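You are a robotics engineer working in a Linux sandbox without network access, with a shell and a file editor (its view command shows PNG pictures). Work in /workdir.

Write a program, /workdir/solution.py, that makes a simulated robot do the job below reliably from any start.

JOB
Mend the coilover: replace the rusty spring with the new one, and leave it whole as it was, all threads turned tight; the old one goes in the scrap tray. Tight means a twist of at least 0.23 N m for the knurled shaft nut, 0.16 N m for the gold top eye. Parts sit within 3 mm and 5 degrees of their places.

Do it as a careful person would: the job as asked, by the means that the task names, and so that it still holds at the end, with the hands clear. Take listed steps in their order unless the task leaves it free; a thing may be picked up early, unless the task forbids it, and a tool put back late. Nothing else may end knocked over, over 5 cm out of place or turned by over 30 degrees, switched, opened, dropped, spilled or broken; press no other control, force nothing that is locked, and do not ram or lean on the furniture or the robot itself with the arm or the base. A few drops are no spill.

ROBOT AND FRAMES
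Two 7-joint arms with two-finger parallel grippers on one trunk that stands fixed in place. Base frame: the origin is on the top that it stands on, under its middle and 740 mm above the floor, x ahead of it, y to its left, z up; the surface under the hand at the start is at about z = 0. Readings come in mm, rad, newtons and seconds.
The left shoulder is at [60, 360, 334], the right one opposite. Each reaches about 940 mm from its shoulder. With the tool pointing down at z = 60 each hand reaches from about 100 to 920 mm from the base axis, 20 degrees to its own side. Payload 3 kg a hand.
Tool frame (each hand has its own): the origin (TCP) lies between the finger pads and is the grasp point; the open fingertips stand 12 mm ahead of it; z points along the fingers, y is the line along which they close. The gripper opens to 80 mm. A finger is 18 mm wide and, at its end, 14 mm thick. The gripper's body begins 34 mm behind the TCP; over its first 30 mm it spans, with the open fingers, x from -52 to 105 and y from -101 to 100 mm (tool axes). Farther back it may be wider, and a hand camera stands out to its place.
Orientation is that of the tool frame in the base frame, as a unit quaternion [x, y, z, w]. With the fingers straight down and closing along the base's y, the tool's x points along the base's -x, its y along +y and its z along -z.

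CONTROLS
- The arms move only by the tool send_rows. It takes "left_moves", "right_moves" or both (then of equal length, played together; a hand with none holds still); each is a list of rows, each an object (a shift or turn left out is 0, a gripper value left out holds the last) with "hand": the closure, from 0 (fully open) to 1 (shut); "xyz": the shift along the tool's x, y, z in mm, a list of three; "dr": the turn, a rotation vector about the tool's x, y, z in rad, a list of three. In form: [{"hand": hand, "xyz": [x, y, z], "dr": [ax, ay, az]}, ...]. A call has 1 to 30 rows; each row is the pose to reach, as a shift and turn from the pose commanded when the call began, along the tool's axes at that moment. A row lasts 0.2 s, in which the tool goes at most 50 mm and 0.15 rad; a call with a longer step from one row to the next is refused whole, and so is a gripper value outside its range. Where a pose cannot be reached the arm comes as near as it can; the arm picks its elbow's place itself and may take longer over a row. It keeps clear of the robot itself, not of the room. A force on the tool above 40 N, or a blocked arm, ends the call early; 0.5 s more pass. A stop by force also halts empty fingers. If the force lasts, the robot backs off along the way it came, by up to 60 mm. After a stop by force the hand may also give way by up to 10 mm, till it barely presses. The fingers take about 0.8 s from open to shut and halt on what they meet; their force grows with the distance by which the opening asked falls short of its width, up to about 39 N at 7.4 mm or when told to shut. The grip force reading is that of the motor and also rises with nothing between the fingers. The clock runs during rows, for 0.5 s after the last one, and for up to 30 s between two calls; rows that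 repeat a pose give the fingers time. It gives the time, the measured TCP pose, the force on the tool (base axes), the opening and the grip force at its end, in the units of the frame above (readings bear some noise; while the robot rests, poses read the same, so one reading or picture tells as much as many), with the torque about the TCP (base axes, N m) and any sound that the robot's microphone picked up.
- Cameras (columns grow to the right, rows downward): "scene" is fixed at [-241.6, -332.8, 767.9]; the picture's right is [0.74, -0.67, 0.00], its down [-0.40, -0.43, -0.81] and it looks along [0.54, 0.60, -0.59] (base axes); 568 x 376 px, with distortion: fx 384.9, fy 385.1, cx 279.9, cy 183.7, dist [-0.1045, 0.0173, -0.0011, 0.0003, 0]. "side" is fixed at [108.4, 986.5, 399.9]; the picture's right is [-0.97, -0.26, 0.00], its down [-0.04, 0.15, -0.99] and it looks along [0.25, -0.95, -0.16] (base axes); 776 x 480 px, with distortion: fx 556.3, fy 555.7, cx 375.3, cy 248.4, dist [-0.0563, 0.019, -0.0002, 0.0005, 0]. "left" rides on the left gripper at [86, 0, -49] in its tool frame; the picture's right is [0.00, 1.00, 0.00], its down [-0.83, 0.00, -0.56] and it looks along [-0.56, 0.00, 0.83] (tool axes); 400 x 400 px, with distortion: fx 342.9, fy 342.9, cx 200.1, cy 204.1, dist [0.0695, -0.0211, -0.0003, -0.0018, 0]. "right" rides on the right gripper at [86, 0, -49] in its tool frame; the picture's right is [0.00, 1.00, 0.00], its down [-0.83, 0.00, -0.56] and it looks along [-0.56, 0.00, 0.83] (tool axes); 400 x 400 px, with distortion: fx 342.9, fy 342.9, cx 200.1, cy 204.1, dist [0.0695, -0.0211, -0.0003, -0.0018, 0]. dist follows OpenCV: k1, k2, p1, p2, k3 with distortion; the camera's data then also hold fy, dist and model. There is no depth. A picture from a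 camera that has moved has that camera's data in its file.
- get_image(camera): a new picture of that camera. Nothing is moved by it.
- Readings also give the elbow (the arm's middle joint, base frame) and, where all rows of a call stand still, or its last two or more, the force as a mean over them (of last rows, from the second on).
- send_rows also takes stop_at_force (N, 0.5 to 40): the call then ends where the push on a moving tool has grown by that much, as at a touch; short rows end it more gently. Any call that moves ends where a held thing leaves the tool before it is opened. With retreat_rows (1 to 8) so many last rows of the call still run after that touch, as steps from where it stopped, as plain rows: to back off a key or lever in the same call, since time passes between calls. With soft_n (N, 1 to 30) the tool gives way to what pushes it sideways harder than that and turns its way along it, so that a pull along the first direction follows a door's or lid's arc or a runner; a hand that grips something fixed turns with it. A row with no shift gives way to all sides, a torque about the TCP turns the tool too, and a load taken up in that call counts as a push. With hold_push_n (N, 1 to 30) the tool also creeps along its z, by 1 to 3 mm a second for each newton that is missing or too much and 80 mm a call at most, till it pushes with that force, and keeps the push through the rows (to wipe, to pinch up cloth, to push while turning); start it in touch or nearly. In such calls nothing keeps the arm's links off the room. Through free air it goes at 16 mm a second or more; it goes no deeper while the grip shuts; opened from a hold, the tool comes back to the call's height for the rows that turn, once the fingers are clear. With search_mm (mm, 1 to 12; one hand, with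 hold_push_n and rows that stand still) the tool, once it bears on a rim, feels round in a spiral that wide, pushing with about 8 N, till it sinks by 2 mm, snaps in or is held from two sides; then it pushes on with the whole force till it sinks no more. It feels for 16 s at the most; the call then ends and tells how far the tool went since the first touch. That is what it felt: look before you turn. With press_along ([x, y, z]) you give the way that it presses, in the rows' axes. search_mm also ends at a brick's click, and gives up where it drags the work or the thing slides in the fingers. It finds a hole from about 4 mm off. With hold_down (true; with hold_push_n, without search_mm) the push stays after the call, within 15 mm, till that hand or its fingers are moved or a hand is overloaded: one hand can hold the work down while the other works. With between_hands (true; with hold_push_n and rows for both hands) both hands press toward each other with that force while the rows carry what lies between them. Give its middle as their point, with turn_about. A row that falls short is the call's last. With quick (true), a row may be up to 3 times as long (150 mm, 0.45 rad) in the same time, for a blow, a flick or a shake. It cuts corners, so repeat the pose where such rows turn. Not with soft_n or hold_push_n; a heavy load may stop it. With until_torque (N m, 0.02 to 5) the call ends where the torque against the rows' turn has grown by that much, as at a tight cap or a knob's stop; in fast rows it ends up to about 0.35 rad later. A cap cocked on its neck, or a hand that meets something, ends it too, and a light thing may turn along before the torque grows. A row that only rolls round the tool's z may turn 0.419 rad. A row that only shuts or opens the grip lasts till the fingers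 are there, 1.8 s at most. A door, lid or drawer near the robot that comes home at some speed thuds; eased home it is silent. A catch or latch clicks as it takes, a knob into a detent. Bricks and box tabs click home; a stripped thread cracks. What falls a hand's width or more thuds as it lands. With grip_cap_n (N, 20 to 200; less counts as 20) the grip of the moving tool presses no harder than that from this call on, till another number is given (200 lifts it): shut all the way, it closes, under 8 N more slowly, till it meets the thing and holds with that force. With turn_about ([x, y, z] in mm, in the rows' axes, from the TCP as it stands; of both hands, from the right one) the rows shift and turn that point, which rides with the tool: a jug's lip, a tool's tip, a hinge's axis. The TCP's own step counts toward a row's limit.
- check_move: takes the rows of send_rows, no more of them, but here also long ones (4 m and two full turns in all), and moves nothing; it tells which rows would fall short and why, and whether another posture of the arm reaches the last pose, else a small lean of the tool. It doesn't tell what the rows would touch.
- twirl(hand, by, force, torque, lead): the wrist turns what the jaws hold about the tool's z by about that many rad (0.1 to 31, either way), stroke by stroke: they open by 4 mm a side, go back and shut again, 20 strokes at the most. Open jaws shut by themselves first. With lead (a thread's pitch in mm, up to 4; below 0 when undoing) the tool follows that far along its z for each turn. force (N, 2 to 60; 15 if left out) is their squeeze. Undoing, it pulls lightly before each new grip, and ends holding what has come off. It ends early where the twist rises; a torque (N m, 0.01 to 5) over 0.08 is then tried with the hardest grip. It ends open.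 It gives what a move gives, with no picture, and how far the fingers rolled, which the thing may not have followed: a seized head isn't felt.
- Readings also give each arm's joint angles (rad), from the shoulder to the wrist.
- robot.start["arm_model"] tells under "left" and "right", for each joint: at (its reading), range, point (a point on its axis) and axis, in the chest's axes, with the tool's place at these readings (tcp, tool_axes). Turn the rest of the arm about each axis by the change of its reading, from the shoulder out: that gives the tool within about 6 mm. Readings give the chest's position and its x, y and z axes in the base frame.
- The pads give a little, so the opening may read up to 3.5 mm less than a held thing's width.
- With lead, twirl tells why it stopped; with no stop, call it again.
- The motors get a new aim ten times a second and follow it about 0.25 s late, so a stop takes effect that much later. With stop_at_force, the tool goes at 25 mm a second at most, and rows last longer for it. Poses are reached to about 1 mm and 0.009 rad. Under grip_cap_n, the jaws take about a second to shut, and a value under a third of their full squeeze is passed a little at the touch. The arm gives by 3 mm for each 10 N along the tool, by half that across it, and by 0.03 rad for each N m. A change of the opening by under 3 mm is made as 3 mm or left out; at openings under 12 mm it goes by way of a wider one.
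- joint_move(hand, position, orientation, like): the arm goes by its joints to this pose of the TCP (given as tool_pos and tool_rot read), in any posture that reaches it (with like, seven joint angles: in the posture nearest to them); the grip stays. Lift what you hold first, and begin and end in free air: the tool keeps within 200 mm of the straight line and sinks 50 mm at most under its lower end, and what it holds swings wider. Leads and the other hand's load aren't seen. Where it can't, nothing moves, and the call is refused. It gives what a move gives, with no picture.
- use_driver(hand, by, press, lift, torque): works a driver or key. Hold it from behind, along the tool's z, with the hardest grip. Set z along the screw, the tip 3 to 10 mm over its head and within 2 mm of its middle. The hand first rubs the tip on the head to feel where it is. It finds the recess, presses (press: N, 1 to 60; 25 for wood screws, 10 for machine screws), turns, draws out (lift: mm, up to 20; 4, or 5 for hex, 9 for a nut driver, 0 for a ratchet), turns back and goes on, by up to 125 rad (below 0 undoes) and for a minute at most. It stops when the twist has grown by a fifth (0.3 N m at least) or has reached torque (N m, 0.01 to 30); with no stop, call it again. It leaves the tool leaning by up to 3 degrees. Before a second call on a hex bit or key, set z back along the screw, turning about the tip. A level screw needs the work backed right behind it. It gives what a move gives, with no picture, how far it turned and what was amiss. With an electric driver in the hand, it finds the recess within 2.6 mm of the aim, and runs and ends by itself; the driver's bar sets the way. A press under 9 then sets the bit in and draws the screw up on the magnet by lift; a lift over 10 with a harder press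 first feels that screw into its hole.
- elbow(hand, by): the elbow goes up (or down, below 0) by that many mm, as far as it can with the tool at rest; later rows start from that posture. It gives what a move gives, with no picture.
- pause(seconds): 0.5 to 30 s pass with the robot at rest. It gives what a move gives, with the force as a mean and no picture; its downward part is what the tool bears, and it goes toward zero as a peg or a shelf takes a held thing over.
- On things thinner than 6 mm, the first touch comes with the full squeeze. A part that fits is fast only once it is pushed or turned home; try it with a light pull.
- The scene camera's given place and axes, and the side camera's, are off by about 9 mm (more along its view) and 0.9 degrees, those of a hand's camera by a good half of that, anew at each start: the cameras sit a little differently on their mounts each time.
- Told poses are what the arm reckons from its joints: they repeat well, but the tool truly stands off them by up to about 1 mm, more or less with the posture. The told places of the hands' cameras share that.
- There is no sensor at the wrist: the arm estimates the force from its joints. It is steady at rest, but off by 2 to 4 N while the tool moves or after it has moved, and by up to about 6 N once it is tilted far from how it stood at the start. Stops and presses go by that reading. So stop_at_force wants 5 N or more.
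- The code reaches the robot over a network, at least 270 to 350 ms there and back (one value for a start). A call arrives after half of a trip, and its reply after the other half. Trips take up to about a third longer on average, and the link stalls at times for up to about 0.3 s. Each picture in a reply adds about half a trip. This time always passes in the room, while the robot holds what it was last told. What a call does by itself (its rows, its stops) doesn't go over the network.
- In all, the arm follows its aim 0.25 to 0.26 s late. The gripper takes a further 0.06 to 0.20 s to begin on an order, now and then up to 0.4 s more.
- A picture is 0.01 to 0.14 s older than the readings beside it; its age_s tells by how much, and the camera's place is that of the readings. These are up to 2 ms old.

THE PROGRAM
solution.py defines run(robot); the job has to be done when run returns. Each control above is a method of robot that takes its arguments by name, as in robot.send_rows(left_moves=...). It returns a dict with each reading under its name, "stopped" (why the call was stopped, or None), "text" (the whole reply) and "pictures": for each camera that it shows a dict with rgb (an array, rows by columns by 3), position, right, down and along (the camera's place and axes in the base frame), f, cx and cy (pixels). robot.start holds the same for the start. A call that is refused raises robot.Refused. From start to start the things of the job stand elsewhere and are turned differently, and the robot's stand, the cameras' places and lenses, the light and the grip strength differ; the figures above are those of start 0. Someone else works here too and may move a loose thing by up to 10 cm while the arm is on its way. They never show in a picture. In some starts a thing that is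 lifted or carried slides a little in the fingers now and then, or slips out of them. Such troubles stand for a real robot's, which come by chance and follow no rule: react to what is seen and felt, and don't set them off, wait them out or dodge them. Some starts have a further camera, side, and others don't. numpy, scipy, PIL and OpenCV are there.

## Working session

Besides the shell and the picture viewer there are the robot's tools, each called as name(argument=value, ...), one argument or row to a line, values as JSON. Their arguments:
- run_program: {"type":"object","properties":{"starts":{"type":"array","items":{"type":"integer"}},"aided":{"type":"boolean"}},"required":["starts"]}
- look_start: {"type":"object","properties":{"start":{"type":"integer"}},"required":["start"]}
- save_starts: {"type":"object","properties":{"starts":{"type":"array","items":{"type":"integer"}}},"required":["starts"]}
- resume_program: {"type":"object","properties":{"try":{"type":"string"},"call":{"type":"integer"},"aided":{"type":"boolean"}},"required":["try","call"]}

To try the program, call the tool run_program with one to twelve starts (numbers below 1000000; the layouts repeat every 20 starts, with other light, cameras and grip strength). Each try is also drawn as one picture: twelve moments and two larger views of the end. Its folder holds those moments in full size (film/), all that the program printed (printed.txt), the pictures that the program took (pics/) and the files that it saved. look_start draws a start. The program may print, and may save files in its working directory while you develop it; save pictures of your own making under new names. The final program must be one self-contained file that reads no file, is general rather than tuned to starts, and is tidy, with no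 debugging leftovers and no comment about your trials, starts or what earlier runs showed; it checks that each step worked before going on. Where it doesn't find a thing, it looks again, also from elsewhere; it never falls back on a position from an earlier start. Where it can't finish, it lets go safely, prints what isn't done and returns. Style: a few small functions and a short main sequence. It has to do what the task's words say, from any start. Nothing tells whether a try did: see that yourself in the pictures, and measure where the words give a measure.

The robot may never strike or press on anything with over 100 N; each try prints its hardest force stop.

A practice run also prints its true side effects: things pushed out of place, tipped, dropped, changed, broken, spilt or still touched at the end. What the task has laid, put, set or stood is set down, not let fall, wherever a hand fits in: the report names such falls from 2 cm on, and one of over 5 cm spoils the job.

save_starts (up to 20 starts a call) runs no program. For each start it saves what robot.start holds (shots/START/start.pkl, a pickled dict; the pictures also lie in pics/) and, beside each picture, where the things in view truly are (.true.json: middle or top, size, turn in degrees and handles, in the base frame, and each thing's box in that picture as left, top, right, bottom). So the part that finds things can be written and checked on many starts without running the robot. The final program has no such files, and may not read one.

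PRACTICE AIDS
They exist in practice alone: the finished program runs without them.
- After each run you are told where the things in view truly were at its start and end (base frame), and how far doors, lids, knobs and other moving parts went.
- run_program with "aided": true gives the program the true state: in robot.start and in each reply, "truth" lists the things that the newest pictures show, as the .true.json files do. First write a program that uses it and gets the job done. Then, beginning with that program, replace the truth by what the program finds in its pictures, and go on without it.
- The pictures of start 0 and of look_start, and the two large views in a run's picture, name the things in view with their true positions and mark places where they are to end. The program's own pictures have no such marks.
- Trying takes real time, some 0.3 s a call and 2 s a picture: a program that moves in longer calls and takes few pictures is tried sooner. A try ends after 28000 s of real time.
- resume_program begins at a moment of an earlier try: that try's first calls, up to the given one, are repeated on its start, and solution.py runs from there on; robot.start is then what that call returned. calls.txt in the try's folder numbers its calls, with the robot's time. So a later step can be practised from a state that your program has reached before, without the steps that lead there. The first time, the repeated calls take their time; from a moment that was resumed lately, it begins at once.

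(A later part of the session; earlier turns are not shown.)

```bash
cd /workdir && cat src/a_parts.py src/b_view.py
```

```text
"""Mends the coilover.

The right arm takes the parts off one by one, parks them, swaps the spring and builds up again.
Discs, nut and eye are held from above. Springs and coupler sit too deep on the shaft for that: they
are held from the side and wait on the upright main spring (the "tower"), where the hand fits.
Every part is looked at before it is taken and after it is put; one that fell is found and stood up.
The left arm only fetches what the right one cannot reach.
Lengths are in mm and in the base frame; yaw, tilt and heading are in degrees.
"""
from collections import namedtuple
from itertools import islice, product
from operator import attrgetter

import cv2
import numpy as np
from scipy.optimize import least_squares
from scipy.spatial.transform import Rotation

# level: height of the part's foot on the damper; hold, side_hold: how far over its middle it is gripped;
# pry: how far it forces the turning jaws apart once it is tight.
Part = namedtuple('Part', 'name colour radius bore height level hold side_hold pitch turns twist pry', defaults=[0] * 5)
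EYE = Part('gold top eye', 'gold', 15, 0, 40, 203, 7.5, 12, pitch=1.25, turns=4, twist=0.16, pry=1.3)
NUT = Part('knurled shaft nut', 'grey', 15.4, 4.8, 10, 192, 8.5, pitch=1.5, turns=6, twist=0.23, pry=0.8)
PERCH = Part('black top perch', 'black', 26, 5.4, 12, 180, 8)
WASHER = Part('bronze thrust washer', 'bronze', 21, 5.4, 8, 172, 10)
SEAT = Part('white spring seat', 'white', 27, 5.4, 12, 160, 12)
MAIN = Part('yellow main spring', 'gold', 25.7, 18.8, 80, 84, 32, 30)
COUPLER = Part('red spring coupler', 'red', 28, 15.5, 16, 72, 9, 5)
RUSTY = Part('rusty spring', 'rust', 25.7, 18.8, 26, 50, 7, 13)
NEW = Part('new spring', 'blue', 25.7, 18.8, 26, 50, 7, 13)
ONE_WAY_UP = (EYE, NUT, PERCH, SEAT)
STEP = 4.3  # the length of the narrow ends of perch, seat and coupler
# What each ring stands on in the tower, and the height of its foot there.
TOWER = {MAIN: (None, 0), COUPLER: (MAIN, 76), RUSTY: (COUPLER, 88), NEW: (COUPLER, 88)}

# Least and greatest hue, saturation and brightness, with the table's grey at brightness 1.
COLOURS = {'red': ((-20, .45, .15), (12, 1, 9)), 'rust': ((13, .4, .15), (32, 1, 1.1)),
           'bronze': ((20, .4, .3), (36, 1, 9)), 'gold': ((35, .45, .2), (60, 1, 9)),
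           'green': ((75, .1, .1), (185, 1, .8)), 'blue': ((200, .4, .15), (245, 1, 9)),
           'black': ((-60, 0, 0), (300, .4, .55)), 'grey': ((-60, 0, .3), (300, .25, 9)),
           'white': ((-60, 0, 1.08), (300, .3, 9)), 'paper': ((-60, 0, 1.33), (300, .3, 9))}
FAIR_FIT, GOOD_FIT = 0.17, 0.3

TABLE, TABLE_SPAN = (330, 100, 0), (330, 560, 0)
SHAFT_TOP = 208
TRAVEL_HEIGHT, SWING_HEIGHT = 275, 360
TIGHTEST_HEIGHT = 125  # the wrist is level with the shoulder, so the elbow is bent most
ROOMY = 16
LEEWAY = 5  # a tilted hand may let go this far over the table
UP = np.array([0., 0., 1.])

# Points of the hand, in tool axes.
CAMERA, SIGHT = np.array([86, 0, -49]), np.array([-0.56, 0, 0.83])
FINGERTIPS = np.array([(9, 0, 12), (-9, 0, 12)])
CORNERS = np.vstack([FINGERTIPS, (-50, 0, -42), (105, 0, -34)])
SIDE_POSTURES = [0.9, 0.3, 0.0, 2.4, 2.4, 1.15, 0.3], [0.9, 0.3, 0.0, 2.4, 2.4, 1.15, -2.8]
REST_POSTURE = [0.8, -0.5, -1.3, 1.7, -0.45, 1.55, 0.0]

# The columns of rot are the thing's own axes: z runs through a bore, x along the eye's ring or the tray.
Pose = namedtuple('Pose', 'middle rot')
Fit = namedtuple('Fit', 'score pose')
# An arm takes a part with the tool axes rot, and sets it down on the spot with the tool axes put_rot.
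Carry = namedtuple('Carry', 'arm rot spot put_rot')
score_of = attrgetter('score')


class GiveUp(Exception):
    """The job cannot be finished."""


class Retry(GiveUp):
    """A step went wrong in a way that a new look and another go may mend."""


def attitude(heading, tilt=0, roll=0):
    """A thing's axes, with its top tilted towards the heading."""
    return Rotation.from_euler('ZYZ', [heading, tilt, roll], degrees=True).as_matrix()


def frame(yaw, tilt=0):
    """Tool axes with the camera on the yaw side and the fingers tilted from the vertical that way."""
    return attitude(yaw, -tilt) * [1, -1, -1]


def frames(*tilts):
    """Tool axes all round at these tilts, the easiest first."""
    return [frame(270 + turn, tilt) for tilt in tilts for turn in sorted(range(-180, 180, 15), key=abs)]


TOP, SIDE = frame(270), frame(90, 72)


def tilt_of(axis):
    return np.degrees(np.arccos(np.clip(axis[2], -1, 1)))


def heading_of(direction):
    return np.degrees(np.arctan2(direction[1], direction[0]))


def angle_between(a, b):
    return np.degrees(np.arccos(np.clip(((a * b).sum() - 1) / 2, -1, 1)))


def apart(a, b):
    return np.hypot(a[0] - b[0], a[1] - b[1])


def place(pose, points):
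    return pose.middle + np.asarray(points) @ pose.rot.T


def upright(pose):
    return pose.rot[2, 2] > 0.999


def upside_down(pose):
    return pose.rot[2, 2] < -0.5


def level(pose):
    return abs(pose.rot[2, 2]) > 0.999


def levelled(part, rot, limit):
    """The attitude, made exactly upright or upside down if it is within the limit of that."""
    if rot[2, 2] < 0 and part not in ONE_WAY_UP:
        rot = rot * [1, -1, -1]
    tilt = tilt_of(rot[:, 2])
    return attitude(heading_of(rot[:, 0]), 180 * (tilt > 90)) if abs(tilt - 90) > 90 - limit else rot


def extent(part, rot, direction):
    """How far the part reaches from its middle in that direction."""
    x, y, z = direction @ rot
    if part is EYE:
        return max(14.3 * np.hypot(x, z) + 6.8 * abs(y) + 5.7 * z, -20 * z)
    return np.hypot(x, y) * part.radius + abs(z) * part.height / 2


def set_down(part, spot, rot):
    return Pose(spot + extent(part, rot, -UP) * UP, rot)


def width_of(part, pose, rot):
    """The part's width between the jaws."""
    return sum(extent(part, pose.rot, side * rot[:, 1]) for side in (1, -1))


def opening_for(part):
    return 2 * part.radius + 22


def lowest(rot, points):
    """The least height of the TCP at which these points of the hand clear the table."""
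    return 1.2 - (points @ rot[2]).min()


def grasp_point(part, pose, rot):
    """Where the TCP goes to hold the part; from the side it stays short, to keep the camera off the shaft."""
    top = pose.rot[:, 2] * (-1 if upside_down(pose) else 1)
    along = rot[:, 2] @ top
    if part.side_hold and along > -0.53:
        offset = part.side_hold * top - 4 * (rot[:, 2] - along * top)
    else:
        offset = (part.hold - STEP * (part is SEAT and upside_down(pose))) * top
    point = pose.middle + offset - rot[:, 1] * (rot[:, 1] @ offset)
    return np.r_[point[:2], max(point[2], lowest(rot, FINGERTIPS))]


def put_point(part, pose, carry):
    """Where the TCP is when the carry has set the part down, and the part's pose then."""
    turn = carry.put_rot @ carry.rot.T
    end = set_down(part, carry.spot, turn @ pose.rot)
    return end.middle + turn @ (grasp_point(part, pose, carry.rot) - pose.middle), end


def look_point(part, pose, rot):
    """Where the TCP goes for the camera to see the part from close by."""
    return pose.middle + (extent(part, pose.rot, UP) + 15) * UP - 60 * rot[:, 2]


def clearance(balls, posts):
    """Least gap between balls (x, y, z, radius) and upright posts (x, y, radius, height)."""
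    balls, posts = np.asarray(balls, float)[..., None, :], np.asarray(posts, float)
    beside = np.hypot(balls[..., 0] - posts[:, 0], balls[..., 1] - posts[:, 1]) - posts[:, 2]
    return (np.maximum(beside, balls[..., 2] - posts[:, 3]) - balls[..., 3]).min(axis=(-1, -2))


def in_sight(camera, points, posts):
    """Whether the line from the camera to each of the points passes no post."""
    lines = np.linspace(points, points + 0.8 * (camera - points), 12, axis=-2)
    return clearance(np.insert(lines, 3, 0, axis=-1), posts) > 0


class View:
    """A hand camera's picture, with the error of its mount (shift and turn, in its own axes) taken out."""

    def __init__(self, picture, error):
        self.picture, self.masks = picture, {}
        self.mount(error)
        rgb = cv2.GaussianBlur(picture['rgb'].astype(np.float32), (0, 0), 1.3) + 2
        pixels = rgb[:300].reshape(-1, 3)
        greyish = np.ptp(pixels, axis=1) < 0.3 * pixels.max(axis=1)
        self.rgb = rgb / np.median(pixels[greyish] if greyish.any() else pixels, axis=0)
        self.hsv = cv2.cvtColor(self.rgb, cv2.COLOR_RGB2HSV)
        self.hsv[..., 0] = (self.hsv[..., 0] + 60) % 360 - 60
        self.rgb[305:, :125] = self.rgb[305:, 275:] = np.nan  # the fingers

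    def mount(self, error):
        axes = np.column_stack([self.picture[name] for name in ('right', 'down', 'along')])
        self.origin = self.picture['position'] + axes @ error[:3]
        self.axes = axes @ Rotation.from_rotvec(error[3:]).as_matrix()

    def local(self, points):
        return (points - self.origin) @ self.axes

    def project(self, points):
        local = self.local(points)
        x, y = (local[..., k] / np.maximum(local[..., 2], 1) for k in (0, 1))
        k1, k2, p1, p2, _ = self.picture.get('dist', np.zeros(5))
        rr = np.minimum(x * x + y * y, 1.5)
        gain = 1 + k1 * rr + k2 * rr * rr
        x, y = x * gain + 2 * p1 * x * y + p2 * (rr + 2 * x * x), y * gain + p1 * (rr + 2 * y * y) + 2 * p2 * x * y
        focal = self.picture['f'], self.picture.get('fy', self.picture['f'])
        return np.stack([x, y], -1) * focal + (self.picture['cx'], self.picture['cy'])

    def sample(self, points, colour=None):
        """The picture, or the share of that colour, at a 2-D array of points in space; NaN where out of sight."""
        if colour and colour not in self.masks:
            self.masks[colour] = cv2.inRange(self.hsv, *COLOURS[colour]) / np.float32(255) + 0 * self.rgb[..., 0]
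        return cv2.remap(self.masks[colour] if colour else self.rgb, self.project(points).astype(np.float32), None,
                         cv2.INTER_LINEAR, borderValue=(np.nan,) * 3)


# Each edge is a point, the edge's direction and the normals of the two faces that meet there.
# The points of the halo lie beside the thing and should not have its colour.
Shape = namedtuple('Shape', 'colour edges halo', defaults=[None])


def circle(radius, height, facing, count=32, bore=False):
    out = np.array([attitude(angle)[:, 0] for angle in np.arange(count) * 360 / count])
    face = np.tile(facing * UP, (count, 1))
    return np.stack([radius * out + height * UP, np.cross(face, -out if bore else out), face, out * (not bore)], 1)


def rectangle(length, width, height):
    return np.array([(out * a / 2 + np.cross(UP, out) * t * b + height * UP, np.cross(UP, out), UP, 0 * UP)
                     for out, a, b in zip([attitude(90 * k)[:, 0] for k in range(4)], (length, width) * 2, (width, length) * 2)
                     for t in np.linspace(-0.45, 0.45, 9)])


def turned(edges, rot, shift):
    return edges @ rot.T + np.outer([1, 0, 0, 0], shift)


def shape_of(part):
    half = part.height / 2
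    if part is EYE:
        ring = np.vstack([circle(radius, 6.6 * end, end, count, bore) for end in (1, -1)
                          for radius, count, bore in ((14.3, 24, False), (7.3, 10, True))])
        ring = turned(ring, attitude(90, 90), 5.7 * UP)
        return Shape(part.colour, np.vstack([ring[ring[:, 0, 2] > -5], circle(11, -half, -1, 20)]))
    edges = []
    for end in (1, -1):
        narrowed = (part, end) in ((COUPLER, 1), (COUPLER, -1), (SEAT, -1), (PERCH, 1))
        edges += [circle(part.radius, end * (half - STEP * narrowed), end), circle(part.bore, end * half, end, 16, bore=True)]
    return Shape(part.colour, np.vstack(edges))


def leaflet_shape():
    """The lower part of the leaning board, about the middle of its front edge."""
    slope = attitude(0, -63)
    edges, *halos = (turned(rectangle(200 + more, 420 + more, 0)[9:], slope, 100 * slope[:, 0]) for more in (0, 40, 170, 240))
    return Shape('paper', edges, np.vstack(halos)[:, 0])


def lattice(middle, spans, step):
    lines = [np.arange(-(span // step), span // step + 1) * step for span in spans]
    return middle + np.stack(np.meshgrid(*lines), -1).reshape(-1, 3)


# Things that stand on the table: their shapes, and the places and headings at which they are sought.
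PLATE = Shape('green', rectangle(90, 120, 8)), lattice(TABLE, TABLE_SPAN, 8), [0]
TRAY = Shape('red', rectangle(140, 110, 28)), lattice(TABLE, TABLE_SPAN, 12), range(0, 180, 15)
LEAFLET = leaflet_shape(), lattice((480, 200, 0), (160, 320, 0), 8), range(-24, 25, 3)
SPARE = shape_of(NEW), lattice(TABLE + NEW.height / 2 * UP, TABLE_SPAN, 7), [0]


def mean_seen(values, least):
    values = np.hstack(values)
    return np.nansum(values, axis=1) / np.maximum(np.isfinite(values).sum(axis=1), least)


def rate(views, shape, middles, rots, gap):
    """How well (0 to 1) the shape's edges show in the views, with its colour inside, at each of the poses."""
    point, along, face, wall = (shape.edges[:, k] @ np.swapaxes(rots, -1, -2) for k in range(4))
    point = point + middles[:, None]
    steps, tones = [], []
    for view in views:
        sight = view.origin - point
        on_face, on_wall = (np.einsum('...k,...k', sight, normal) for normal in (face, wall))
        out = np.cross(along, sight)
        out *= (np.sign(on_face - on_wall) / np.linalg.norm(out, axis=2))[..., None]
        out[np.maximum(on_face, on_wall) <= 0] = np.nan
        span = max(gap, np.linalg.norm(view.origin - middles[0]) / 200)
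        step = np.tanh(2 * np.linalg.norm(view.sample(point - span * out) - view.sample(point + span * out), axis=2))
        tones.append(view.sample(point - max(span, 2) * out, shape.colour))
        steps.append(step * (0.3 + 0.7 * tones[-1]))
    least = 0.5 * len(shape.edges)
    score = mean_seen(steps, least) * np.minimum(1, 0.15 + 1.5 * mean_seen(tones, least))
    if shape.halo is not None:
        halo = shape.halo @ np.swapaxes(rots, -1, -2) + middles[:, None]
        score *= (1 - mean_seen([view.sample(halo, shape.colour) for view in views], 9)) ** 3
    return score


def scan(views, shape, middles, rot, gap):
    """The scores of the shape at each of the middles."""
    return np.concatenate([rate(views, shape, chunk, rot, gap) for chunk in np.array_split(middles, len(middles) // 500 + 1)])


def best_of(views, shape, middles, rot, gap):
    scores = scan(views, shape, middles, rot, gap)
    return Fit(scores.max(), Pose(middles[scores.argmax()], rot))


def refine(views, shape, pose, shift, turn):
    """Tries poses ever closer round the best, first by that shift and turn along and about x, y and z."""
    random, (middle, rot) = np.random.default_rng(0), pose
    for shrink in 0.8 ** np.arange(14):
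        shifts, turns = random.normal(size=(2, 200, 3)) * shrink * np.array([shift, np.radians(turn)])[:, None]
        gap = 0.6 * shrink * max(shift)
        best = np.argsort(rate(views, shape, middle + shifts, Rotation.from_rotvec(turns).as_matrix() @ rot, gap))[-8:]
        middle, rot = middle + shifts[best].mean(axis=0), Rotation.from_rotvec(turns[best].mean(axis=0)).as_matrix() @ rot
    return Fit(rate(views, shape, middle[None], rot, 1.05)[0], Pose(middle, rot))


def fit_fixture(views, shape, middles, headings):
    """The best fit of a thing that stands on the table."""
    start = max((best_of(views, shape, middles, attitude(heading), 7) for heading in headings), key=score_of)
    return refine(views, shape, start.pose, (8, 8, 0), (0, 0, np.ptp(headings[:2]) / 2))


def rests(part):
    """The attitudes in which the part can rest on a level surface."""
    if part is EYE:
        return ([attitude(heading) for heading in range(0, 180, 30)]
                + [attitude(heading, *lying) for lying in ((99, 90), (81, 0)) for heading in range(0, 360, 24)])
    ends = 2 if part in (PERCH, SEAT) else 1
    return ([attitude(0, 180 * end) for end in range(ends)]
            + [attitude(heading, 90) for heading in range(0, 180 * ends, 15 if part is MAIN else 22)])


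def plausible(part, fit, bench, posts):
    """The fit, marked down if it is afloat or sunk in something, or a disc on its edge: any edge looks like that."""
    middle, rot = fit.pose
    room = clearance([(*middle, 0)], posts)
    afloat = min(room, middle[2]) > np.hypot(part.radius, part.height / 2) + 3
    sunk = middle[2] < extent(part, rot, -UP) - 3 or (room < part.height / 4 - 4 and not bench.stacked(part, fit.pose))
    on_edge = part.height < 20 and abs(rot[2, 2]) < 0.5
    return fit._replace(score=fit.score * (0.4 if afloat or sunk else 0.7 if on_edge else 1))


def may_show(view, part, middles):
    """Whether the view has the part's colour, and more than a plain surface, round each of the middles."""
    patch = middles[:, None] + lattice(0, (1, 1, 0), 0.5) * part.radius
    return (view.sample(patch, part.colour).mean(axis=1) > 0.1) & (view.sample(patch).std(axis=1).max(axis=1) > 0.05)


def resting_fits(views, part, bench, grid):
    """Fits of the part at rest on whatever is at the grid's points, the best first."""
    shape, spots, posts = shape_of(part), bench.surface(part, grid), bench.posts(part)
    spots = spots[np.any([may_show(view, part, spots + 10 * UP) for view in views], axis=0)]
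    spots = np.array([spot for spot in spots if any(in_sight(view.origin, spot + 8 * UP, posts) for view in views)])
    fits = []
    for rot in rests(part) if len(spots) else []:
        middles = set_down(part, spots, rot).middle
        scores = scan(views, shape, middles, rot, 3)
        fits += [plausible(part, Fit(scores[k], Pose(middles[k], rot)), bench, posts) for k in np.argsort(scores)[-40:]]
    return sorted(fits, key=score_of, reverse=True)


def distinct(fits, count, distance, angle=360):
    """The first so many fits that are that far from, or turned against, the ones before."""
    kept = []
    for fit in fits:
        if len(kept) < count and all(apart(fit.pose.middle, other.pose.middle) > distance
                                     or angle_between(fit.pose.rot, other.pose.rot) > angle for other in kept):
            kept.append(fit)
    return kept


def locate(views, part, guess, bench):
    """Where the part is: as guessed or, if that fits clearly better, at rest near by, askew or higher up."""
    def refined(starts, shift, turn):
        fits = [refine(views, shape, fit.pose, shift, turn) for fit in starts]
        return max((plausible(part, fit, bench, posts) for fit in fits), key=score_of)

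    shape, posts = shape_of(part), bench.posts(part)
    near, above = (best_of(views, shape, lattice(guess.middle + rise * UP, (12, 12, rise), 3), guess.rot, 2) for rise in (0, 27))
    span = 25 if near.score > GOOD_FIT else 75
    others = distinct(resting_fits(views, part, bench, lattice(guess.middle, (span, span, 0), 5)), 3, 20, 40)
    if part in (PERCH, SEAT):
        others.append(best_of(views, shape, lattice(guess.middle, (12, 12, 0), 3), guess.rot * [1, -1, -1], 2))
    best = refined([near], (2.5, 2.5, 0), (0, 0, 12))
    for fit, lead in ((refined(others or [near], (2.5, 2.5, 0), (0, 0, 12)), 1.1 if guess is bench.poses[part] else 1),
                      (refined([near, above] + others, (4, 4, 5), (12, 12, 12)), 1.2)):
        best = fit if fit.score > lead * best.score else best
    return Fit(best.score, Pose(best.pose.middle, levelled(part, best.pose.rot, 7)))
```

```bash
cd /workdir && cat src/c_arm.py src/d_bench.py
```

```text
class Arm:
    """One arm: its readings, its moves and a model of its joints."""

    def __init__(self, robot, side):
        self.robot, self.side, self.reply = robot, side, robot.start
        self.model = {key: np.array(value) for key, value in robot.start['arm_model'][side].items()}
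        self.chest = np.array(robot.start['chest position'])
        self.home, self.camera_error = (self.pos, self.rot, self.read('joint angles')), np.zeros(6)
        self.state, self.solved, self.shunned = None, {}, []

    def read(self, name):
        return np.array(self.reply[f'{self.side}_{name}'], float)

    pos = property(lambda self: self.read('tool_pos'))
    rot = property(lambda self: Rotation.from_quat(self.read('tool_rot')).as_matrix())
    width = property(lambda self: float(self.read('width')))
    holding = property(lambda self: self.width > 6 and self.read('gripper_force') > 10)

    def view(self):
        return View(self.robot.get_image(camera=self.side)['pictures'][self.side], self.camera_error)

    def send(self, rows, **options):
        """Plays the rows; tells whether they were stopped early."""
        self.reply = self.robot.send_rows(**{f'{self.side}_moves': rows}, **options)
        if 'left the tool' in (self.reply['stopped'] or ''):
            raise Retry('it slipped out of the fingers')
        return bool(self.reply['stopped'])

    def fail(self, pos, rot, why='the arm did not get there'):
        """Notes a pose that is not to be tried again, and that the posture needs setting afresh."""
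        self.state = None
        self.shunned.append((pos, rot))
        raise Retry(why)

    def move(self, pos, rot=None, step=35, touch=None):
        """Goes straight to a pose, or until it touches something with that force."""
        rot = self.rot if rot is None else rot
        shift, turn = self.rot.T @ (pos - self.pos), Rotation.from_matrix(self.rot.T @ rot).as_rotvec()
        low, high = self.model['range'][6]
        if abs(turn[2]) > 1.2 and not low < self.read('joint angles')[6] + turn[2] < high:
            turn *= 1 - 2 * np.pi / np.linalg.norm(turn)
        count = int(max(np.linalg.norm(shift) / step, np.linalg.norm(turn) / 0.13)) + 1
        rows = [dict(xyz=list(shift * k / count), dr=list(turn * k / count)) for k in range(1, min(count, 30) + 1)]
        stopped = self.send(rows, **({'stop_at_force': touch} if touch else {}))
        if count > 30 and not stopped:
            self.move(pos, rot, step, touch)
        elif not (touch and stopped) and (np.linalg.norm(pos - self.pos) > 6 or angle_between(rot, self.rot) > 5):
            self.fail(pos, rot)

    def lower(self, height, slack):
        """Goes down gently, to just under that height or to a touch; tells whether it came within the slack."""
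        for _ in range(2):
            self.move(np.r_[self.pos[:2], height - 2], step=4, touch=6)
            if self.pos[2] < height + slack:
                return True
        return False

    def rise(self, height):
        if self.pos[2] < height - 2:
            self.move(np.r_[self.pos[:2], height])

    def reach(self, pos, rot, over=0, height=TRAVEL_HEIGHT):
        """Goes up to that height, across and down to so far over the pose; for a wide turn, by a fresh posture."""
        turn, end = angle_between(self.rot, rot), pos + over * UP
        if self.state != 'working' or (turn > 45 and self.rot[:, 2] @ rot[:, 2] < 0.99):
            above, _ = self.postures(pos, rot) or self.postures(end, rot) or self.fail(pos, rot)
            self.swing(np.r_[pos[:2], max(end[2], SWING_HEIGHT)], rot, above)
        else:
            if turn > 10 or apart(pos, self.pos) > 65:
                self.rise(height)
            self.move(np.r_[pos[:2], max(end[2], self.pos[2])], rot)
        if self.pos[2] > end[2] + 2:
            self.move(end, rot)

    def swing(self, pos, rot, joints):
        """Goes by the joints, if need be by way of the posture that the arm began in."""
        self.rise(SWING_HEIGHT)
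        if not (self.joint_move(pos, rot, joints) or (self.joint_move(*self.home) and self.joint_move(pos, rot, joints))):
            self.fail(pos, rot)
        self.state = 'working'

    def joint_move(self, pos, rot, joints):
        try:
            self.reply = self.robot.joint_move(hand=self.side, position=list(pos), like=list(joints),
                                               orientation=list(Rotation.from_matrix(rot).as_quat()))
        except self.robot.Refused:
            return False
        return True

    def rest(self):
        """Folds the arm away, with the shoulder's narrow side to the table."""
        if self.state != 'resting':
            self.swing(*self.skeleton(REST_POSTURE)[:2], REST_POSTURE)
        self.state = 'resting'

    def roll(self, angle, pitch=0, **options):
        """Turns about the tool's z, following a thread of that pitch; tells whether it was stopped early."""
        steps = np.linspace(0, angle, int(abs(angle) / 0.35) + 2)[1:]
        return self.send([dict(dr=[0, 0, a], xyz=[0, 0, a * pitch / (2 * np.pi)]) for a in steps], **options)

    def open(self, width=80):
        self.send([dict(hand=1 - width / 80)])

    def close(self):
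        self.send([dict(hand=1)])

    def skeleton(self, joints):
        """Tool position and axes, and a point on each joint's axis with its direction."""
        axes = self.model['axis'] / np.linalg.norm(self.model['axis'], axis=1, keepdims=True)
        turns = Rotation.from_rotvec(axes * (joints - self.model['at'])[:, None]).as_matrix()
        rot, shift, points, directions = np.eye(3), self.chest, [], []
        for point, axis, turn in zip(self.model['point'], axes, turns):
            points.append(rot @ point + shift)
            directions.append(rot @ axis)
            rot, shift = rot @ turn, shift + rot @ (point - turn @ point)
        return rot @ self.model['tcp'] + shift, rot @ self.model['tool_axes'].T, np.array(points), np.array(directions)

    def solve(self, pos, rot, joints):
        """Joint angles for a pose, near the given ones and off the joints' limits, or None."""
        for _ in range(40):
            tcp, axes, points, directions = self.skeleton(joints)
            error = np.r_[(pos - tcp) / 300, Rotation.from_matrix(rot @ axes.T).as_rotvec()]
            if np.linalg.norm(error) < 0.003:
                return joints
            jacobian = np.vstack([np.cross(directions, tcp - points).T / 300, directions.T])
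            change = jacobian.T @ np.linalg.solve(jacobian @ jacobian.T + 1e-3 * np.eye(6), error)
            joints = np.clip(joints + change * min(1, 0.4 / abs(change).max()), *(self.model['range'] + [0.08, -0.08]).T)
        return None

    def postures(self, pos, rot):
        key = tuple(np.round(np.r_[pos, 100 * rot.ravel()]))
        if key not in self.solved:
            self.solved[key] = self.work_out_postures(pos, rot)
        return self.solved[key]

    def work_out_postures(self, pos, rot):
        """Joint angles, elbow up, for the hand high above a pose and come down to it, or None."""
        mirror = self.model['axis'][0, 2]
        bearing = mirror * np.radians(heading_of(pos - self.chest - self.model['point'][0]))
        last = (bearing - mirror * np.arctan2(-rot[0, 1], rot[1, 1]) + 1.25 * np.pi) % (2 * np.pi) - 1.25 * np.pi
        seeds = [[bearing, 0.3, 0, 2.1, 0, 0.75, last]]
        if tilt_of(-rot[:, 2]) > 45:
            seeds.insert(0, SIDE_POSTURES[int(rot[2, 0] < 0)])
        for seed in seeds:
            way = [np.array(seed)]
            for height in (SWING_HEIGHT, TIGHTEST_HEIGHT, 0):
                way.append(None if way[-1] is None else self.solve(np.r_[pos[:2], max(pos[2], height)], rot, way[-1]))
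            if way[-1] is not None:
                return way[1], way[-1]
        return None

    def balls(self, pos, rot, opening, joints=None):
        """Balls (x, y, z, radius) that fill the hand and, given the joint angles, the forearm."""
        fingers = [(0, side * (opening / 2 + out), z, radius) for side in (-1, 1)
                   for out, z, radius in ((7, 3, 9), (12, -12, 10), (20, -26, 12))]
        body = [(x, y, z, 20) for x in (-32, 12) for y in range(-81, 82, 27) for z in (-54, -80)]
        balls = np.array(fingers + body + [(55, 0, -58, 22), (83, 0, -58, 22), (0, 0, -130, 48), (0, 0, -190, 52)], float)
        balls[:, :3] = balls[:, :3] @ rot.T + pos
        if joints is None:
            return balls
        points = self.skeleton(joints)[2]
        return np.vstack([balls, np.c_[np.linspace(points[5], points[3], 6), np.full(6, 72)]])

    def has_room(self, pos, rot, opening, posts, gap):
        """Whether the arm reaches the pose, and comes down to it with that gap to the posts."""
        if (pos[2] < lowest(rot, CORNERS) - 0.1 or clearance(self.balls(pos, rot, opening), posts) < gap
                or any(apart(pos, at) < 60 and angle_between(rot, axes) < 25 for at, axes in self.shunned)):
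            return False
        postures = self.postures(pos, rot)
        return bool(postures) and clearance(self.balls(pos, rot, opening, postures[1]), posts) >= gap


def good_grips(part, pose):
    """Grips that leave the part level: the tool axes, and the tool's tilt for setting it down."""
    if level(pose):
        across_flats = [frame(heading_of(pose.rot[:, 0]) + turn) for turn in (0, 180)]
        return [(rot, 0) for rot in (across_flats if part is EYE else frames(0))]
    heading, tilt = heading_of(pose.rot[:, 2]), tilt_of(pose.rot[:, 2])
    tip = tilt - 180 if tilt > 135 else tilt
    grips = [(frame(heading + turn, lean), lean + way * share * tip) for share in (1, 0.9, 0.8)
             for lean in (0, 20, -15, 35, -25, -30, 50, 60) for turn, way in ((0, 1), (180, -1))]
    return [grip for grip in grips if grip[1] < 85]


def any_grips(part, pose):
    """Grips that move the part as it lies."""
    heading = heading_of(pose.rot[:, 0 if level(pose) else 2]) if part is EYE or not level(pose) else 270
    turns = sorted(range(-180, 180, 15), key=lambda turn: (turn % 90 > 0, abs(turn)))
    grips = [(frame(heading + turn, tilt), tilt) for tilt in (0, 20, 35, 50) for turn in turns]
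    return [grip for grip in grips if width_of(part, pose, grip[0]) < opening_for(part) - 6]


def turning_grips():
    """Grips for a disc that is upside down on the damper: set down past its edge, it tips right way up."""
    return [(frame(yaw, tilt), tilt + 122) for tilt in (-62, -70) for yaw in (265, 250, 280, 235, 295, 220, 205)]


class Bench:
    """What stands where on the table, and where there is room."""

    def __init__(self, right, left, axis, tray, leaflet):
        self.right, self.left = right, left
        self.axis = self.side_axis = axis
        self.tray, self.leaflet = tray, leaflet
        self.tower = self.tower_side = self.side_room = None
        self.poses = {part: set_down(part, self.damper_spot(part), attitude(270))
                      for part in (EYE, NUT, PERCH, WASHER, SEAT, MAIN, COUPLER, RUSTY)}

    def damper_spot(self, part):
        """Where the part's foot goes on the damper; the arm reckons the axis a little differently from the side."""
        return np.r_[(self.side_axis if part in TOWER else self.axis)[:2], part.level]

    def tower_spot(self, part):
        below, height = TOWER[part]
        return np.r_[(self.poses[below].middle if below else self.tower)[:2], height]

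    def on_damper(self, pose):
        return apart(pose.middle, self.axis) < 12 and pose.middle[2] > 50

    def on_tower(self, part, pose):
        shift = pose.middle - set_down(part, self.tower_spot(part), pose.rot).middle
        return upright(pose) and apart(shift, (0, 0)) < 12 and abs(shift[2]) < 5

    def stacked(self, part, pose):
        """Whether the part is at or over one of its own places in a stack."""
        spots = [self.damper_spot(part)] + ([self.tower_spot(part)] if part in TOWER else [])
        return any(apart(pose.middle, spot) < 20 and pose.middle[2] > spot[2] for spot in spots)

    def in_tray(self, part, pose):
        reach = [extent(part, pose.rot, axis) for axis in self.tray.rot.T]
        return (abs((pose.middle - self.tray.middle) @ self.tray.rot) + reach < (73, 58, 62)).all()

    def supports(self, without):
        """What a part may rest on, as posts: the damper's plate and its bolts, the tray's floor and the other parts."""
        posts = [(*(self.axis[:2] + (dx, dy)), 25, 8) for dx in (-22, 22) for dy in (-38, 0, 38)]
        posts += [(*(self.axis[:2] + (dx, dy)), 8, 14) for dx in (-33, 33) for dy in (-48, 48)]
        posts += [(*place(self.tray, [u, v, 0])[:2], 35, 4) for u in (-40, 0, 40) for v in (-24, 24)]
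        return posts + [(*pose.middle[:2], np.hypot(part.radius, 0 if level(pose) else part.height / 2),
                         pose.middle[2] + extent(part, pose.rot, UP)) for part, pose in self.poses.items() if part is not without]

    def surface(self, part, grid):
        """The grid's points at the height of what the part would rest on there."""
        x, y, radius, height = np.array(self.supports(part)).T
        return np.c_[grid[:, :2], ((np.hypot(grid[:, :1] - x, grid[:, 1:2] - y) < radius) * height).max(axis=1)]

    def posts(self, without=None, floor=0):
        """Everything in the way above that floor, as posts: robot, damper, tray, leaflet, wall and parts."""
        x, y, _ = self.axis
        posts = [(0, 0, 42, 900), (60, 360, 98, 450), (60, -360, 98, 450)] + self.supports(without)
        posts += [(x, y, 6, SHAFT_TOP), (x, y, 16, 130), (x, y, 30, 50)] + [(x, y - dy, 15, 42) for dy in (40, 55, 72)]
        rim = [(u, v) for u in np.linspace(-67, 67, 12) for v in np.linspace(-52, 52, 10) if abs(u) > 66 or abs(v) > 51]
        posts += [(*place(self.tray, [u, v, 0])[:2], 6, 28) for u, v in rim]
        board = [(*place(self.leaflet, [u, v, 0])[:2], 14, min(265, 2 * u))
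                 for u in (10, 30, 50, 70, 90, 115, 145, 180) for v in np.linspace(-205, 205, 21)]
        posts = np.array(posts + board + [(max(board)[0] + 8985, 0, 9000, 2000)])
        return posts[posts[:, 3] > floor + 4.5 * (floor > 2)]

    def spots(self):
        """Spots of the table in front of the robot, the nearest to the damper first."""
        return sorted(lattice((360, -40, 0), (200, 340, 0), 20), key=lambda spot: apart(spot, self.axis))

    def plan_tower(self):
        """Picks the tower's spot: open from the side and from above, and out of the way of the other work."""
        def side_poses(spot, rot):
            return [(point(MAIN, set_down(MAIN, spot, np.eye(3)), rot), rot) for point in (grasp_point, look_point)]

        def balls(poses):
            return np.vstack([arm.balls(pos, rot, 80, (arm.postures(pos, rot) or [None])[-1]) for pos, rot in poses])

        arm = self.right
        posts, at_damper = self.posts(), balls(side_poses(self.axis, SIDE))
        for gap in (20, 12, 4):
            for spot in self.spots():
                if (min(apart(spot, self.poses[NEW].middle), apart(spot, self.tray.middle)) < 105 + gap
                        or clearance([(*spot, 60)], posts) < 0 or clearance(at_damper, [(*spot[:2], 28, 115)]) < gap
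                        or not any(arm.has_room(spot + 95 * UP, rot, 80, posts, gap) for rot in frames(0))):
                    continue
                for rot in (frame(yaw, 72) for yaw in (90, 75, 105, 60, 120)):
                    if all(arm.has_room(*pose, 80, posts, gap) for pose in side_poses(spot, rot)):
                        self.tower, self.tower_side = spot, rot
                        self.side_room = np.vstack([at_damper, balls(side_poses(spot, rot))])
                        return
        raise GiveUp('there is no room to stand the main spring')

    def is_free(self, part, spot, posts, gap):
        """Whether the part can wait on that spot of the table without being in the way."""
        reach = max(part.radius, part.height / 2)
        return (clearance([(*spot[:2], 0, reach + 15)], posts) > gap and apart(spot, self.tower) > reach + 55 + gap
                and clearance(self.side_room, [(*spot[:2], reach, part.height)]) > min(gap, 15))

    def viewpoints(self, part, pose, goal):
        """Poses of the right hand from which its camera sees the part, the nearest first."""
        if part in TOWER and (self.on_damper(pose) or (goal != 'tray' and self.on_tower(part, pose))):
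            rot = SIDE if self.on_damper(pose) else self.tower_side
            return [(look_point(part, pose, rot) + rise * UP, rot) for rise in (0, 70)]
        if self.on_damper(pose):
            return [(look_point(part, pose, rot), rot) for rot in (frame(180), frame(360))]
        posts = self.posts(part)
        ways = [(look_point(part, pose, rot) - back * rot @ SIGHT, rot) for back in (0, 90, 220) for rot in frames(0, 20, 35)]
        return ((pos, rot) for pos, rot in ways
                if in_sight(pos + rot @ CAMERA, pose.middle, posts) and self.right.has_room(pos, rot, 80, posts, ROOMY))

    def grips(self, part, pose, arm, gap):
        """Ways for the arm to take the part with that gap, the best first: tool axes and tilt for setting it down."""
        if self.on_damper(pose) and not upside_down(pose):
            return [(TOP, 0)]
        posts = self.posts(part, pose.middle[2] - extent(part, pose.rot, -UP))
        grips = turning_grips() if self.on_damper(pose) else good_grips(part, pose)
        if gap < ROOMY and not self.on_damper(pose):
            grips += any_grips(part, pose)
        return (grip for grip in grips if arm.has_room(grasp_point(part, pose, grip[0]), grip[0], opening_for(part), posts, gap))

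    def fits(self, part, pose, carry, posts, gap):
        """Whether the hand has room at the end of the carry."""
        pos, _ = put_point(part, pose, carry)
        return carry.arm.has_room(pos + LEEWAY * UP, carry.put_rot, opening_for(part), posts, gap)

    def carry_on(self, part, pose, goal, arm, rot, tilt):
        """A carry with that grip to the part's goal, or to the tower on the way there, or None."""
        if goal == 'table' or not level(pose) or self.on_damper(pose) or (arm is self.left and goal != 'tray'):
            return None
        if part not in TOWER:
            square = any(np.allclose(rot, good) for good, _ in good_grips(part, pose))
            spot = self.damper_spot(part) + STEP * (part is SEAT and upside_down(pose)) * UP
            return Carry(arm, rot, spot, TOP) if square else None
        spot = self.tray.middle + 4 * UP if goal == 'tray' else self.tower_spot(part)
        posts, carries = self.posts(part, spot[2]), [Carry(arm, rot, spot, put_rot) for put_rot in frames(tilt)]
        return next((carry for gap in (ROOMY, 7, 3) for carry in carries if self.fits(part, pose, carry, posts, gap)), None)

    def carry_aside(self, part, pose, goal, arm, rot, tilt):
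        """A carry with that grip to a free spot where the right arm can take the part again, or None."""
        def open_to_right(end):
            end = set_down(part, end.middle * (1 - UP), levelled(part, end.rot, 60))
            return any(self.right.has_room(grasp_point(part, end, rot), rot, opening_for(part), posts, gap)
                       for rot, _ in good_grips(part, end))

        posts, choice = self.posts(part), frames(tilt)
        if put_point(part, pose, Carry(arm, rot, 0 * UP, choice[0]))[0][2] + LEEWAY < lowest(choice[0], CORNERS):
            return None
        for gap in (18, 10, 4):
            for spot in (spot for spot in self.spots() if self.is_free(part, spot, posts, gap)):
                for carry in (Carry(arm, rot, spot, put_rot) for put_rot in choice):
                    if self.fits(part, pose, carry, posts, gap) and open_to_right(put_point(part, pose, carry)[1]):
                        return carry
        return None

    def plan(self, part, pose, goal):
        """The next carry: towards the part's goal if a roomy grip will do that, else to a better place."""
        if part in TOWER and self.on_damper(pose):
            return Carry(self.right, SIDE, self.tower_spot(part), self.tower_side)
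        if part in TOWER and goal == 'damper' and self.on_tower(part, pose):
            return Carry(self.right, self.tower_side, self.damper_spot(part), SIDE)
        roomy = [(self.right, ROOMY)] + list(product((self.right, self.left), (7, 1)))
        for choice in [roomy] + [[(self.right, gap), (self.left, gap)] for gap in (-7, -14)]:
            for route, (arm, gap) in product((self.carry_on, self.carry_aside), choice):
                for grip in self.grips(part, pose, arm, gap):
                    carry = route(part, pose, goal, arm, *grip)
                    if carry:
                        return carry
        self.right.shunned, self.left.shunned = [], []
        raise Retry('there is no way to take it from where it lies')
```

```bash
cd /workdir && cat src/e_job.py
```

```text
class Thread:
    """The right hand's work on the nut or the eye, in half turns about the damper's axis."""

    def __init__(self, arm, bench, part):
        self.arm, self.bench, self.part = arm, bench, part

    def feel_axis(self):
        """Jaws that shut on a fixed part draw the hand to its middle, which corrects the axis as seen."""
        across = self.arm.rot[:, 1] * (1 - UP)
        self.bench.axis = self.bench.axis + 0.6 * across * (across @ (self.arm.pos - self.bench.axis))

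    def regrip(self, yaw, undone):
        """Takes a new hold on the part, which is undone by that many rad."""
        arm, part = self.arm, self.part
        arm.open(opening_for(part) - 8)
        arm.roll(np.radians((heading_of(arm.rot[:, 0]) - 90) % 360 + 90 - yaw))
        lift = part.pitch * np.clip(undone / (2 * np.pi), 0, part.turns)
        arm.move(self.bench.damper_spot(part) + (part.height / 2 + part.hold + lift) * UP, frame(yaw))
        arm.close()

    def lifts(self):
        """Pulls lightly on what is held: whether it comes along."""
        before = self.arm.pos[2]
        self.arm.send([dict(xyz=[0, 0, -5])])
        if self.arm.pos[2] > before + 2.8:
            return True
        self.arm.send([dict(xyz=[0, 0, 5])])
        return False

    def undo(self):
        self.feel_axis()
        self.arm.roll(-np.pi / 2, self.part.pitch)
        for stroke in range(2 * self.part.turns + 10):
            if self.lifts():
                return
            self.regrip(180, (stroke + 0.5) * np.pi)
            self.feel_axis()
            self.arm.roll(-np.pi, self.part.pitch)
        raise GiveUp(f'the {self.part.name} does not come off')

    def start(self):
        self.arm.roll(np.pi / 2, self.part.pitch)
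        if self.lifts():
            raise Retry('the thread did not catch')

    def run_down(self):
        """Turns the started part to just short of its seat."""
        undone = (self.part.turns - 0.25) * 2 * np.pi
        while undone > 0.41:
            self.regrip(360, undone)
            angle = min(np.pi, undone - 0.4)
            if self.arm.roll(angle, self.part.pitch, until_torque=0.7):
                raise Retry('the thread binds before its end')
            undone -= angle

    def tighten(self):
        """Turns on in small steps, until the part stands and pries the jaws open with twist to spare."""
        arm, widths, twists = self.arm, [], []
        for _ in range(36):
            arm.roll(0.07)
            widths.append(arm.width)
            twists.append(arm.read('moment')[2])
            pried = widths[-1] - min(widths)
            if pried > self.part.pry and np.ptp(twists) > self.part.twist + 0.15:
                return
            if pried > 4:
                break
        raise Retry('it does not come tight')


class Job:
    """The steps of the repair."""

    def __init__(self, robot):
        self.right, self.left = Arm(robot, 'right'), Arm(robot, 'left')
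        self.arm, self.bench = self.right, None
        self.tight, self.seen, self.setbacks = set(), set(), 0

    def use(self, arm):
        """Sends the other arm out of the way."""
        (self.left if arm is self.right else self.right).rest()
        self.arm = arm

    def overviews(self):
        """Sets of pictures of the whole table from high above, each from other places."""
        for x in (280, 220, 340):
            self.use(self.right)
            views = []
            for y in (-230, 0, 230):
                self.right.reach(np.array([x, y, 480.]), frame(180, 22))
                views.append(self.right.view())
            yield views

    def sight(self, *searches):
        """The poses of things that stand on the table, from the first overview that shows them all."""
        for views in self.overviews():
            fits = [fit_fixture(views, *search) for search in searches]
            if min(map(score_of, fits)) > FAIR_FIT:
                return [fit.pose for fit in fits]
        raise GiveUp('the things of the job are not all in sight')

    def survey(self):
        """Finds damper, tray, leaflet and new spring, and plans where to work."""
        plate, = self.sight(PLATE)
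        axis = self.calibrate(plate.middle)
        tray, leaflet, spring = self.sight(TRAY, LEAFLET, SPARE)
        self.bench = Bench(self.right, self.left, axis, tray, leaflet)
        self.bench.poses[NEW] = spring
        self.bench.plan_tower()

    def calibrate(self, axis):
        """Looks at the perch from all round: that gives the error of the camera's mount, and the damper's axis."""
        def misses(guess):
            for view in views:
                view.mount(guess[:6])
            errors = [view.local(np.r_[guess[6:], height]) - point for view, point in zip(views, seen)]
            across_sight = [error - 0.95 * point * (error @ point) / (point @ point) for error, point in zip(errors, seen)]
            return np.r_[np.ravel(across_sight), guess[:3] / 15, guess[3:6] / 0.03]

        arm, views, shape, height = self.right, [], shape_of(PERCH), PERCH.level + PERCH.height / 2
        for yaw, x, y, z in ((180, 0, 45, 340), (180, 0, 0, 270), (360, 0, 0, 270), (360, 0, -45, 340),
                             (270, -25, -35, 285), (270, -25, 35, 285), (270, 20, 0, 270), (270, 0, 0, 270)):
            arm.reach(axis + z * UP - frame(yaw) @ [x, y, 0], frame(yaw))
            views.append(arm.view())
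        for span in ((24, 24, 9), (3, 3, 3)):
            starts = [best_of([view], shape, lattice(axis + height * UP, span, 3), np.eye(3), 2) for view in views]
            seen = [view.local(refine([view], shape, start.pose, (1.5, 1.5, 2), (0, 0, 0)).pose.middle)
                    for view, start in zip(views, starts)]
            best = least_squares(misses, np.r_[np.zeros(6), axis[:2]], loss='soft_l1', f_scale=0.4).x
            residue, axis = np.median(abs(misses(best))), np.r_[best[6:], 0]
        if residue > 1:
            raise GiveUp('the top of the coilover cannot be made out')
        arm.camera_error = best[:6]
        return axis

    def look(self, part, guess, goal):
        """Takes two close pictures, far apart, of where the part is guessed to be; after a setback from elsewhere."""
        ways = list(islice(self.bench.viewpoints(part, guess, goal), 20))
        if not ways:
            return None
        cameras = np.array([pos + rot @ CAMERA for pos, rot in ways])
        first = 7 * self.setbacks % len(ways)
        self.use(self.right)
        views = []
        for index in (first, np.linalg.norm(cameras - cameras[first], axis=1).argmax()):
            self.right.reach(*ways[index])
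            views.append(self.right.view())
        fit = locate(views, part, guess, self.bench)
        return fit.pose if fit.score > GOOD_FIT else None

    def guesses(self, part):
        """Where the part was last known to be, and then wherever something like it shows on the table."""
        yield self.bench.poses[part]
        self.seen.clear()
        for views in self.overviews():
            for fit in distinct(resting_fits(views, part, self.bench, lattice(TABLE, TABLE_SPAN, 6)), 3, 45):
                yield fit.pose

    def find(self, part, goal):
        for guess in self.guesses(part):
            for _ in range(3):
                pose = self.look(part, guess, goal)
                if not pose:
                    break
                if np.linalg.norm(pose.middle - guess.middle) < 15:
                    self.bench.poses[part] = pose
                    return pose
                guess = pose
        raise GiveUp(f'the {part.name} cannot be found')

    def arrived(self, part, pose, goal):
        bench = self.bench
        if goal == 'damper':
            miss = pose.middle - set_down(part, bench.damper_spot(part), pose.rot).middle
            return upright(pose) and np.linalg.norm(miss) < 3 and (not part.pitch or part in self.tight)
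        if goal == 'tower':
            return bench.on_tower(part, pose)
        if goal == 'table':
            return level(pose) and bench.is_free(part, pose.middle, bench.posts(part), -8)
        if apart(pose.middle, bench.tray.middle) < 70:
            bench.tray, = self.sight(TRAY)
        return bench.in_tray(part, pose)

    def bring(self, part, goal):
        """Gets the part to the 'damper', the 'tower', the 'tray' or the 'table', and sees it there."""
        below = TOWER.get(part, [None])[0]
        for _ in range(20):
            try:
                pose = self.find(part, goal)
                if self.arrived(part, pose, goal):
                    self.setbacks = 0
                    return self.seen.add(part)
                if below and below not in self.seen and goal != 'tray' and apart(pose.middle, self.bench.tower) > 40:
                    self.bring(below, 'tower')
                else:
                    self.carry(part, pose, self.bench.plan(part, pose, goal))
            except Retry as trouble:
                print(f'{part.name}: {trouble}')
                self.seen.clear()
                self.setbacks += 1
                self.let_go()
        raise GiveUp(f'the {part.name} did not get to the {goal}')

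    def carry(self, part, pose, carry):
        """Takes the part and sets it down; if that cannot be done, it goes back to where it was."""
        bench, arm = self.bench, carry.arm
        if bench.on_damper(pose) and part not in TOWER:
            pose = Pose(np.r_[bench.axis[:2], pose.middle[2]], pose.rot)
        elif bench.on_damper(pose) and part is COUPLER and bench.side_axis is bench.axis:
            bench.side_axis = pose.middle
        self.use(arm)
        self.pick(part, pose, carry.rot)
        pos, end = put_point(part, pose, carry)
        threading = part.pitch and bench.on_damper(end) and not upside_down(end)
        try:
            self.put(part, end, pos, carry.put_rot)
            if threading:
                Thread(arm, bench, part).start()
        except Retry:
            if arm.holding:
                self.put(part, pose, grasp_point(part, pose, carry.rot), carry.rot)
                if threading and part is NUT and self.setbacks % 2:  # its ends look alike, but only one takes the thread
                    bench.poses[part] = Pose(pose.middle, pose.rot * [1, -1, -1])
            elif apart(arm.pos, end.middle) < apart(arm.pos, pose.middle):
                bench.poses[part] = end
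            raise
        bench.poses[part] = set_down(part, carry.spot, levelled(part, end.rot, 60))
        if threading:
            Thread(arm, bench, part).run_down()
            Thread(arm, bench, part).tighten()
            self.tight.add(part)
        arm.open(opening_for(part))

    def pick(self, part, pose, rot):
        """Grips the part and lifts it clear, off its thread and the shaft if it is on the damper."""
        arm, grasp = self.arm, grasp_point(part, pose, rot)
        arm.open(opening_for(part))
        arm.reach(grasp, rot, max(70, SHAFT_TOP - grasp[2]) if self.setbacks else 70)
        if not arm.lower(grasp[2] + 2, 0.5):
            arm.fail(grasp, rot, 'something is in the way of the fingers')
        arm.close()
        if abs(arm.width + 1 - width_of(part, pose, rot)) > 4.5:
            arm.fail(grasp, rot, 'the fingers did not get it squarely')
        self.tight.discard(part)
        if self.bench.on_damper(pose):
            if part.pitch and not upside_down(pose):
                Thread(arm, self.bench, part).undo()
            arm.move(np.r_[arm.pos[:2], grasp[2] + SHAFT_TOP + 16 + part.height / 2 - pose.middle[2]], step=6)

    def put(self, part, end, pos, rot):
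        """Brings the held part down on its place, over the shaft if that is on the damper."""
        arm, mounting = self.arm, self.bench.on_damper(end)
        hang = pos[2] - end.middle[2] + extent(part, end.rot, -UP)
        height = max(TRAVEL_HEIGHT, SHAFT_TOP + 20 + hang)
        arm.rise(height)
        arm.reach(pos, rot, SHAFT_TOP + 12 + hang - pos[2] if mounting else 30, height)
        if not arm.holding:
            raise Retry('it slipped out of the fingers')
        seated = max(pos[2] + mounting * part.pitch * part.turns, lowest(rot, CORNERS) + 1)
        if (not arm.lower(seated, 2.5) or part is NUT) and mounting and part.bore:
            arm.send([{}] * 3, hold_push_n=8, search_mm=5, press_along=list(arm.rot.T @ -UP))
            arm.lower(seated, 2.5)
        if arm.pos[2] > seated + 7:
            raise Retry('it does not go down to its place')

    def let_go(self):
        self.arm.open()
        self.arm.send([dict(xyz=list(self.arm.rot.T @ (rise * UP))) for rise in (15, 30, 45, 60)])


def run(robot):
    job = Job(robot)
    try:
        job.survey()
        for part in (EYE, NUT, PERCH, WASHER, SEAT):
            job.bring(part, 'table')
        for part in (MAIN, COUPLER, RUSTY):
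            job.bring(part, 'tower')
        job.bring(RUSTY, 'tray')
        for part in (NEW, COUPLER, MAIN, SEAT, WASHER, PERCH, NUT, EYE):
            job.bring(part, 'damper')
        print('The coilover is mended.')
    except GiveUp as reason:
        print(f'Not done: {reason}.')
    job.let_go()
```

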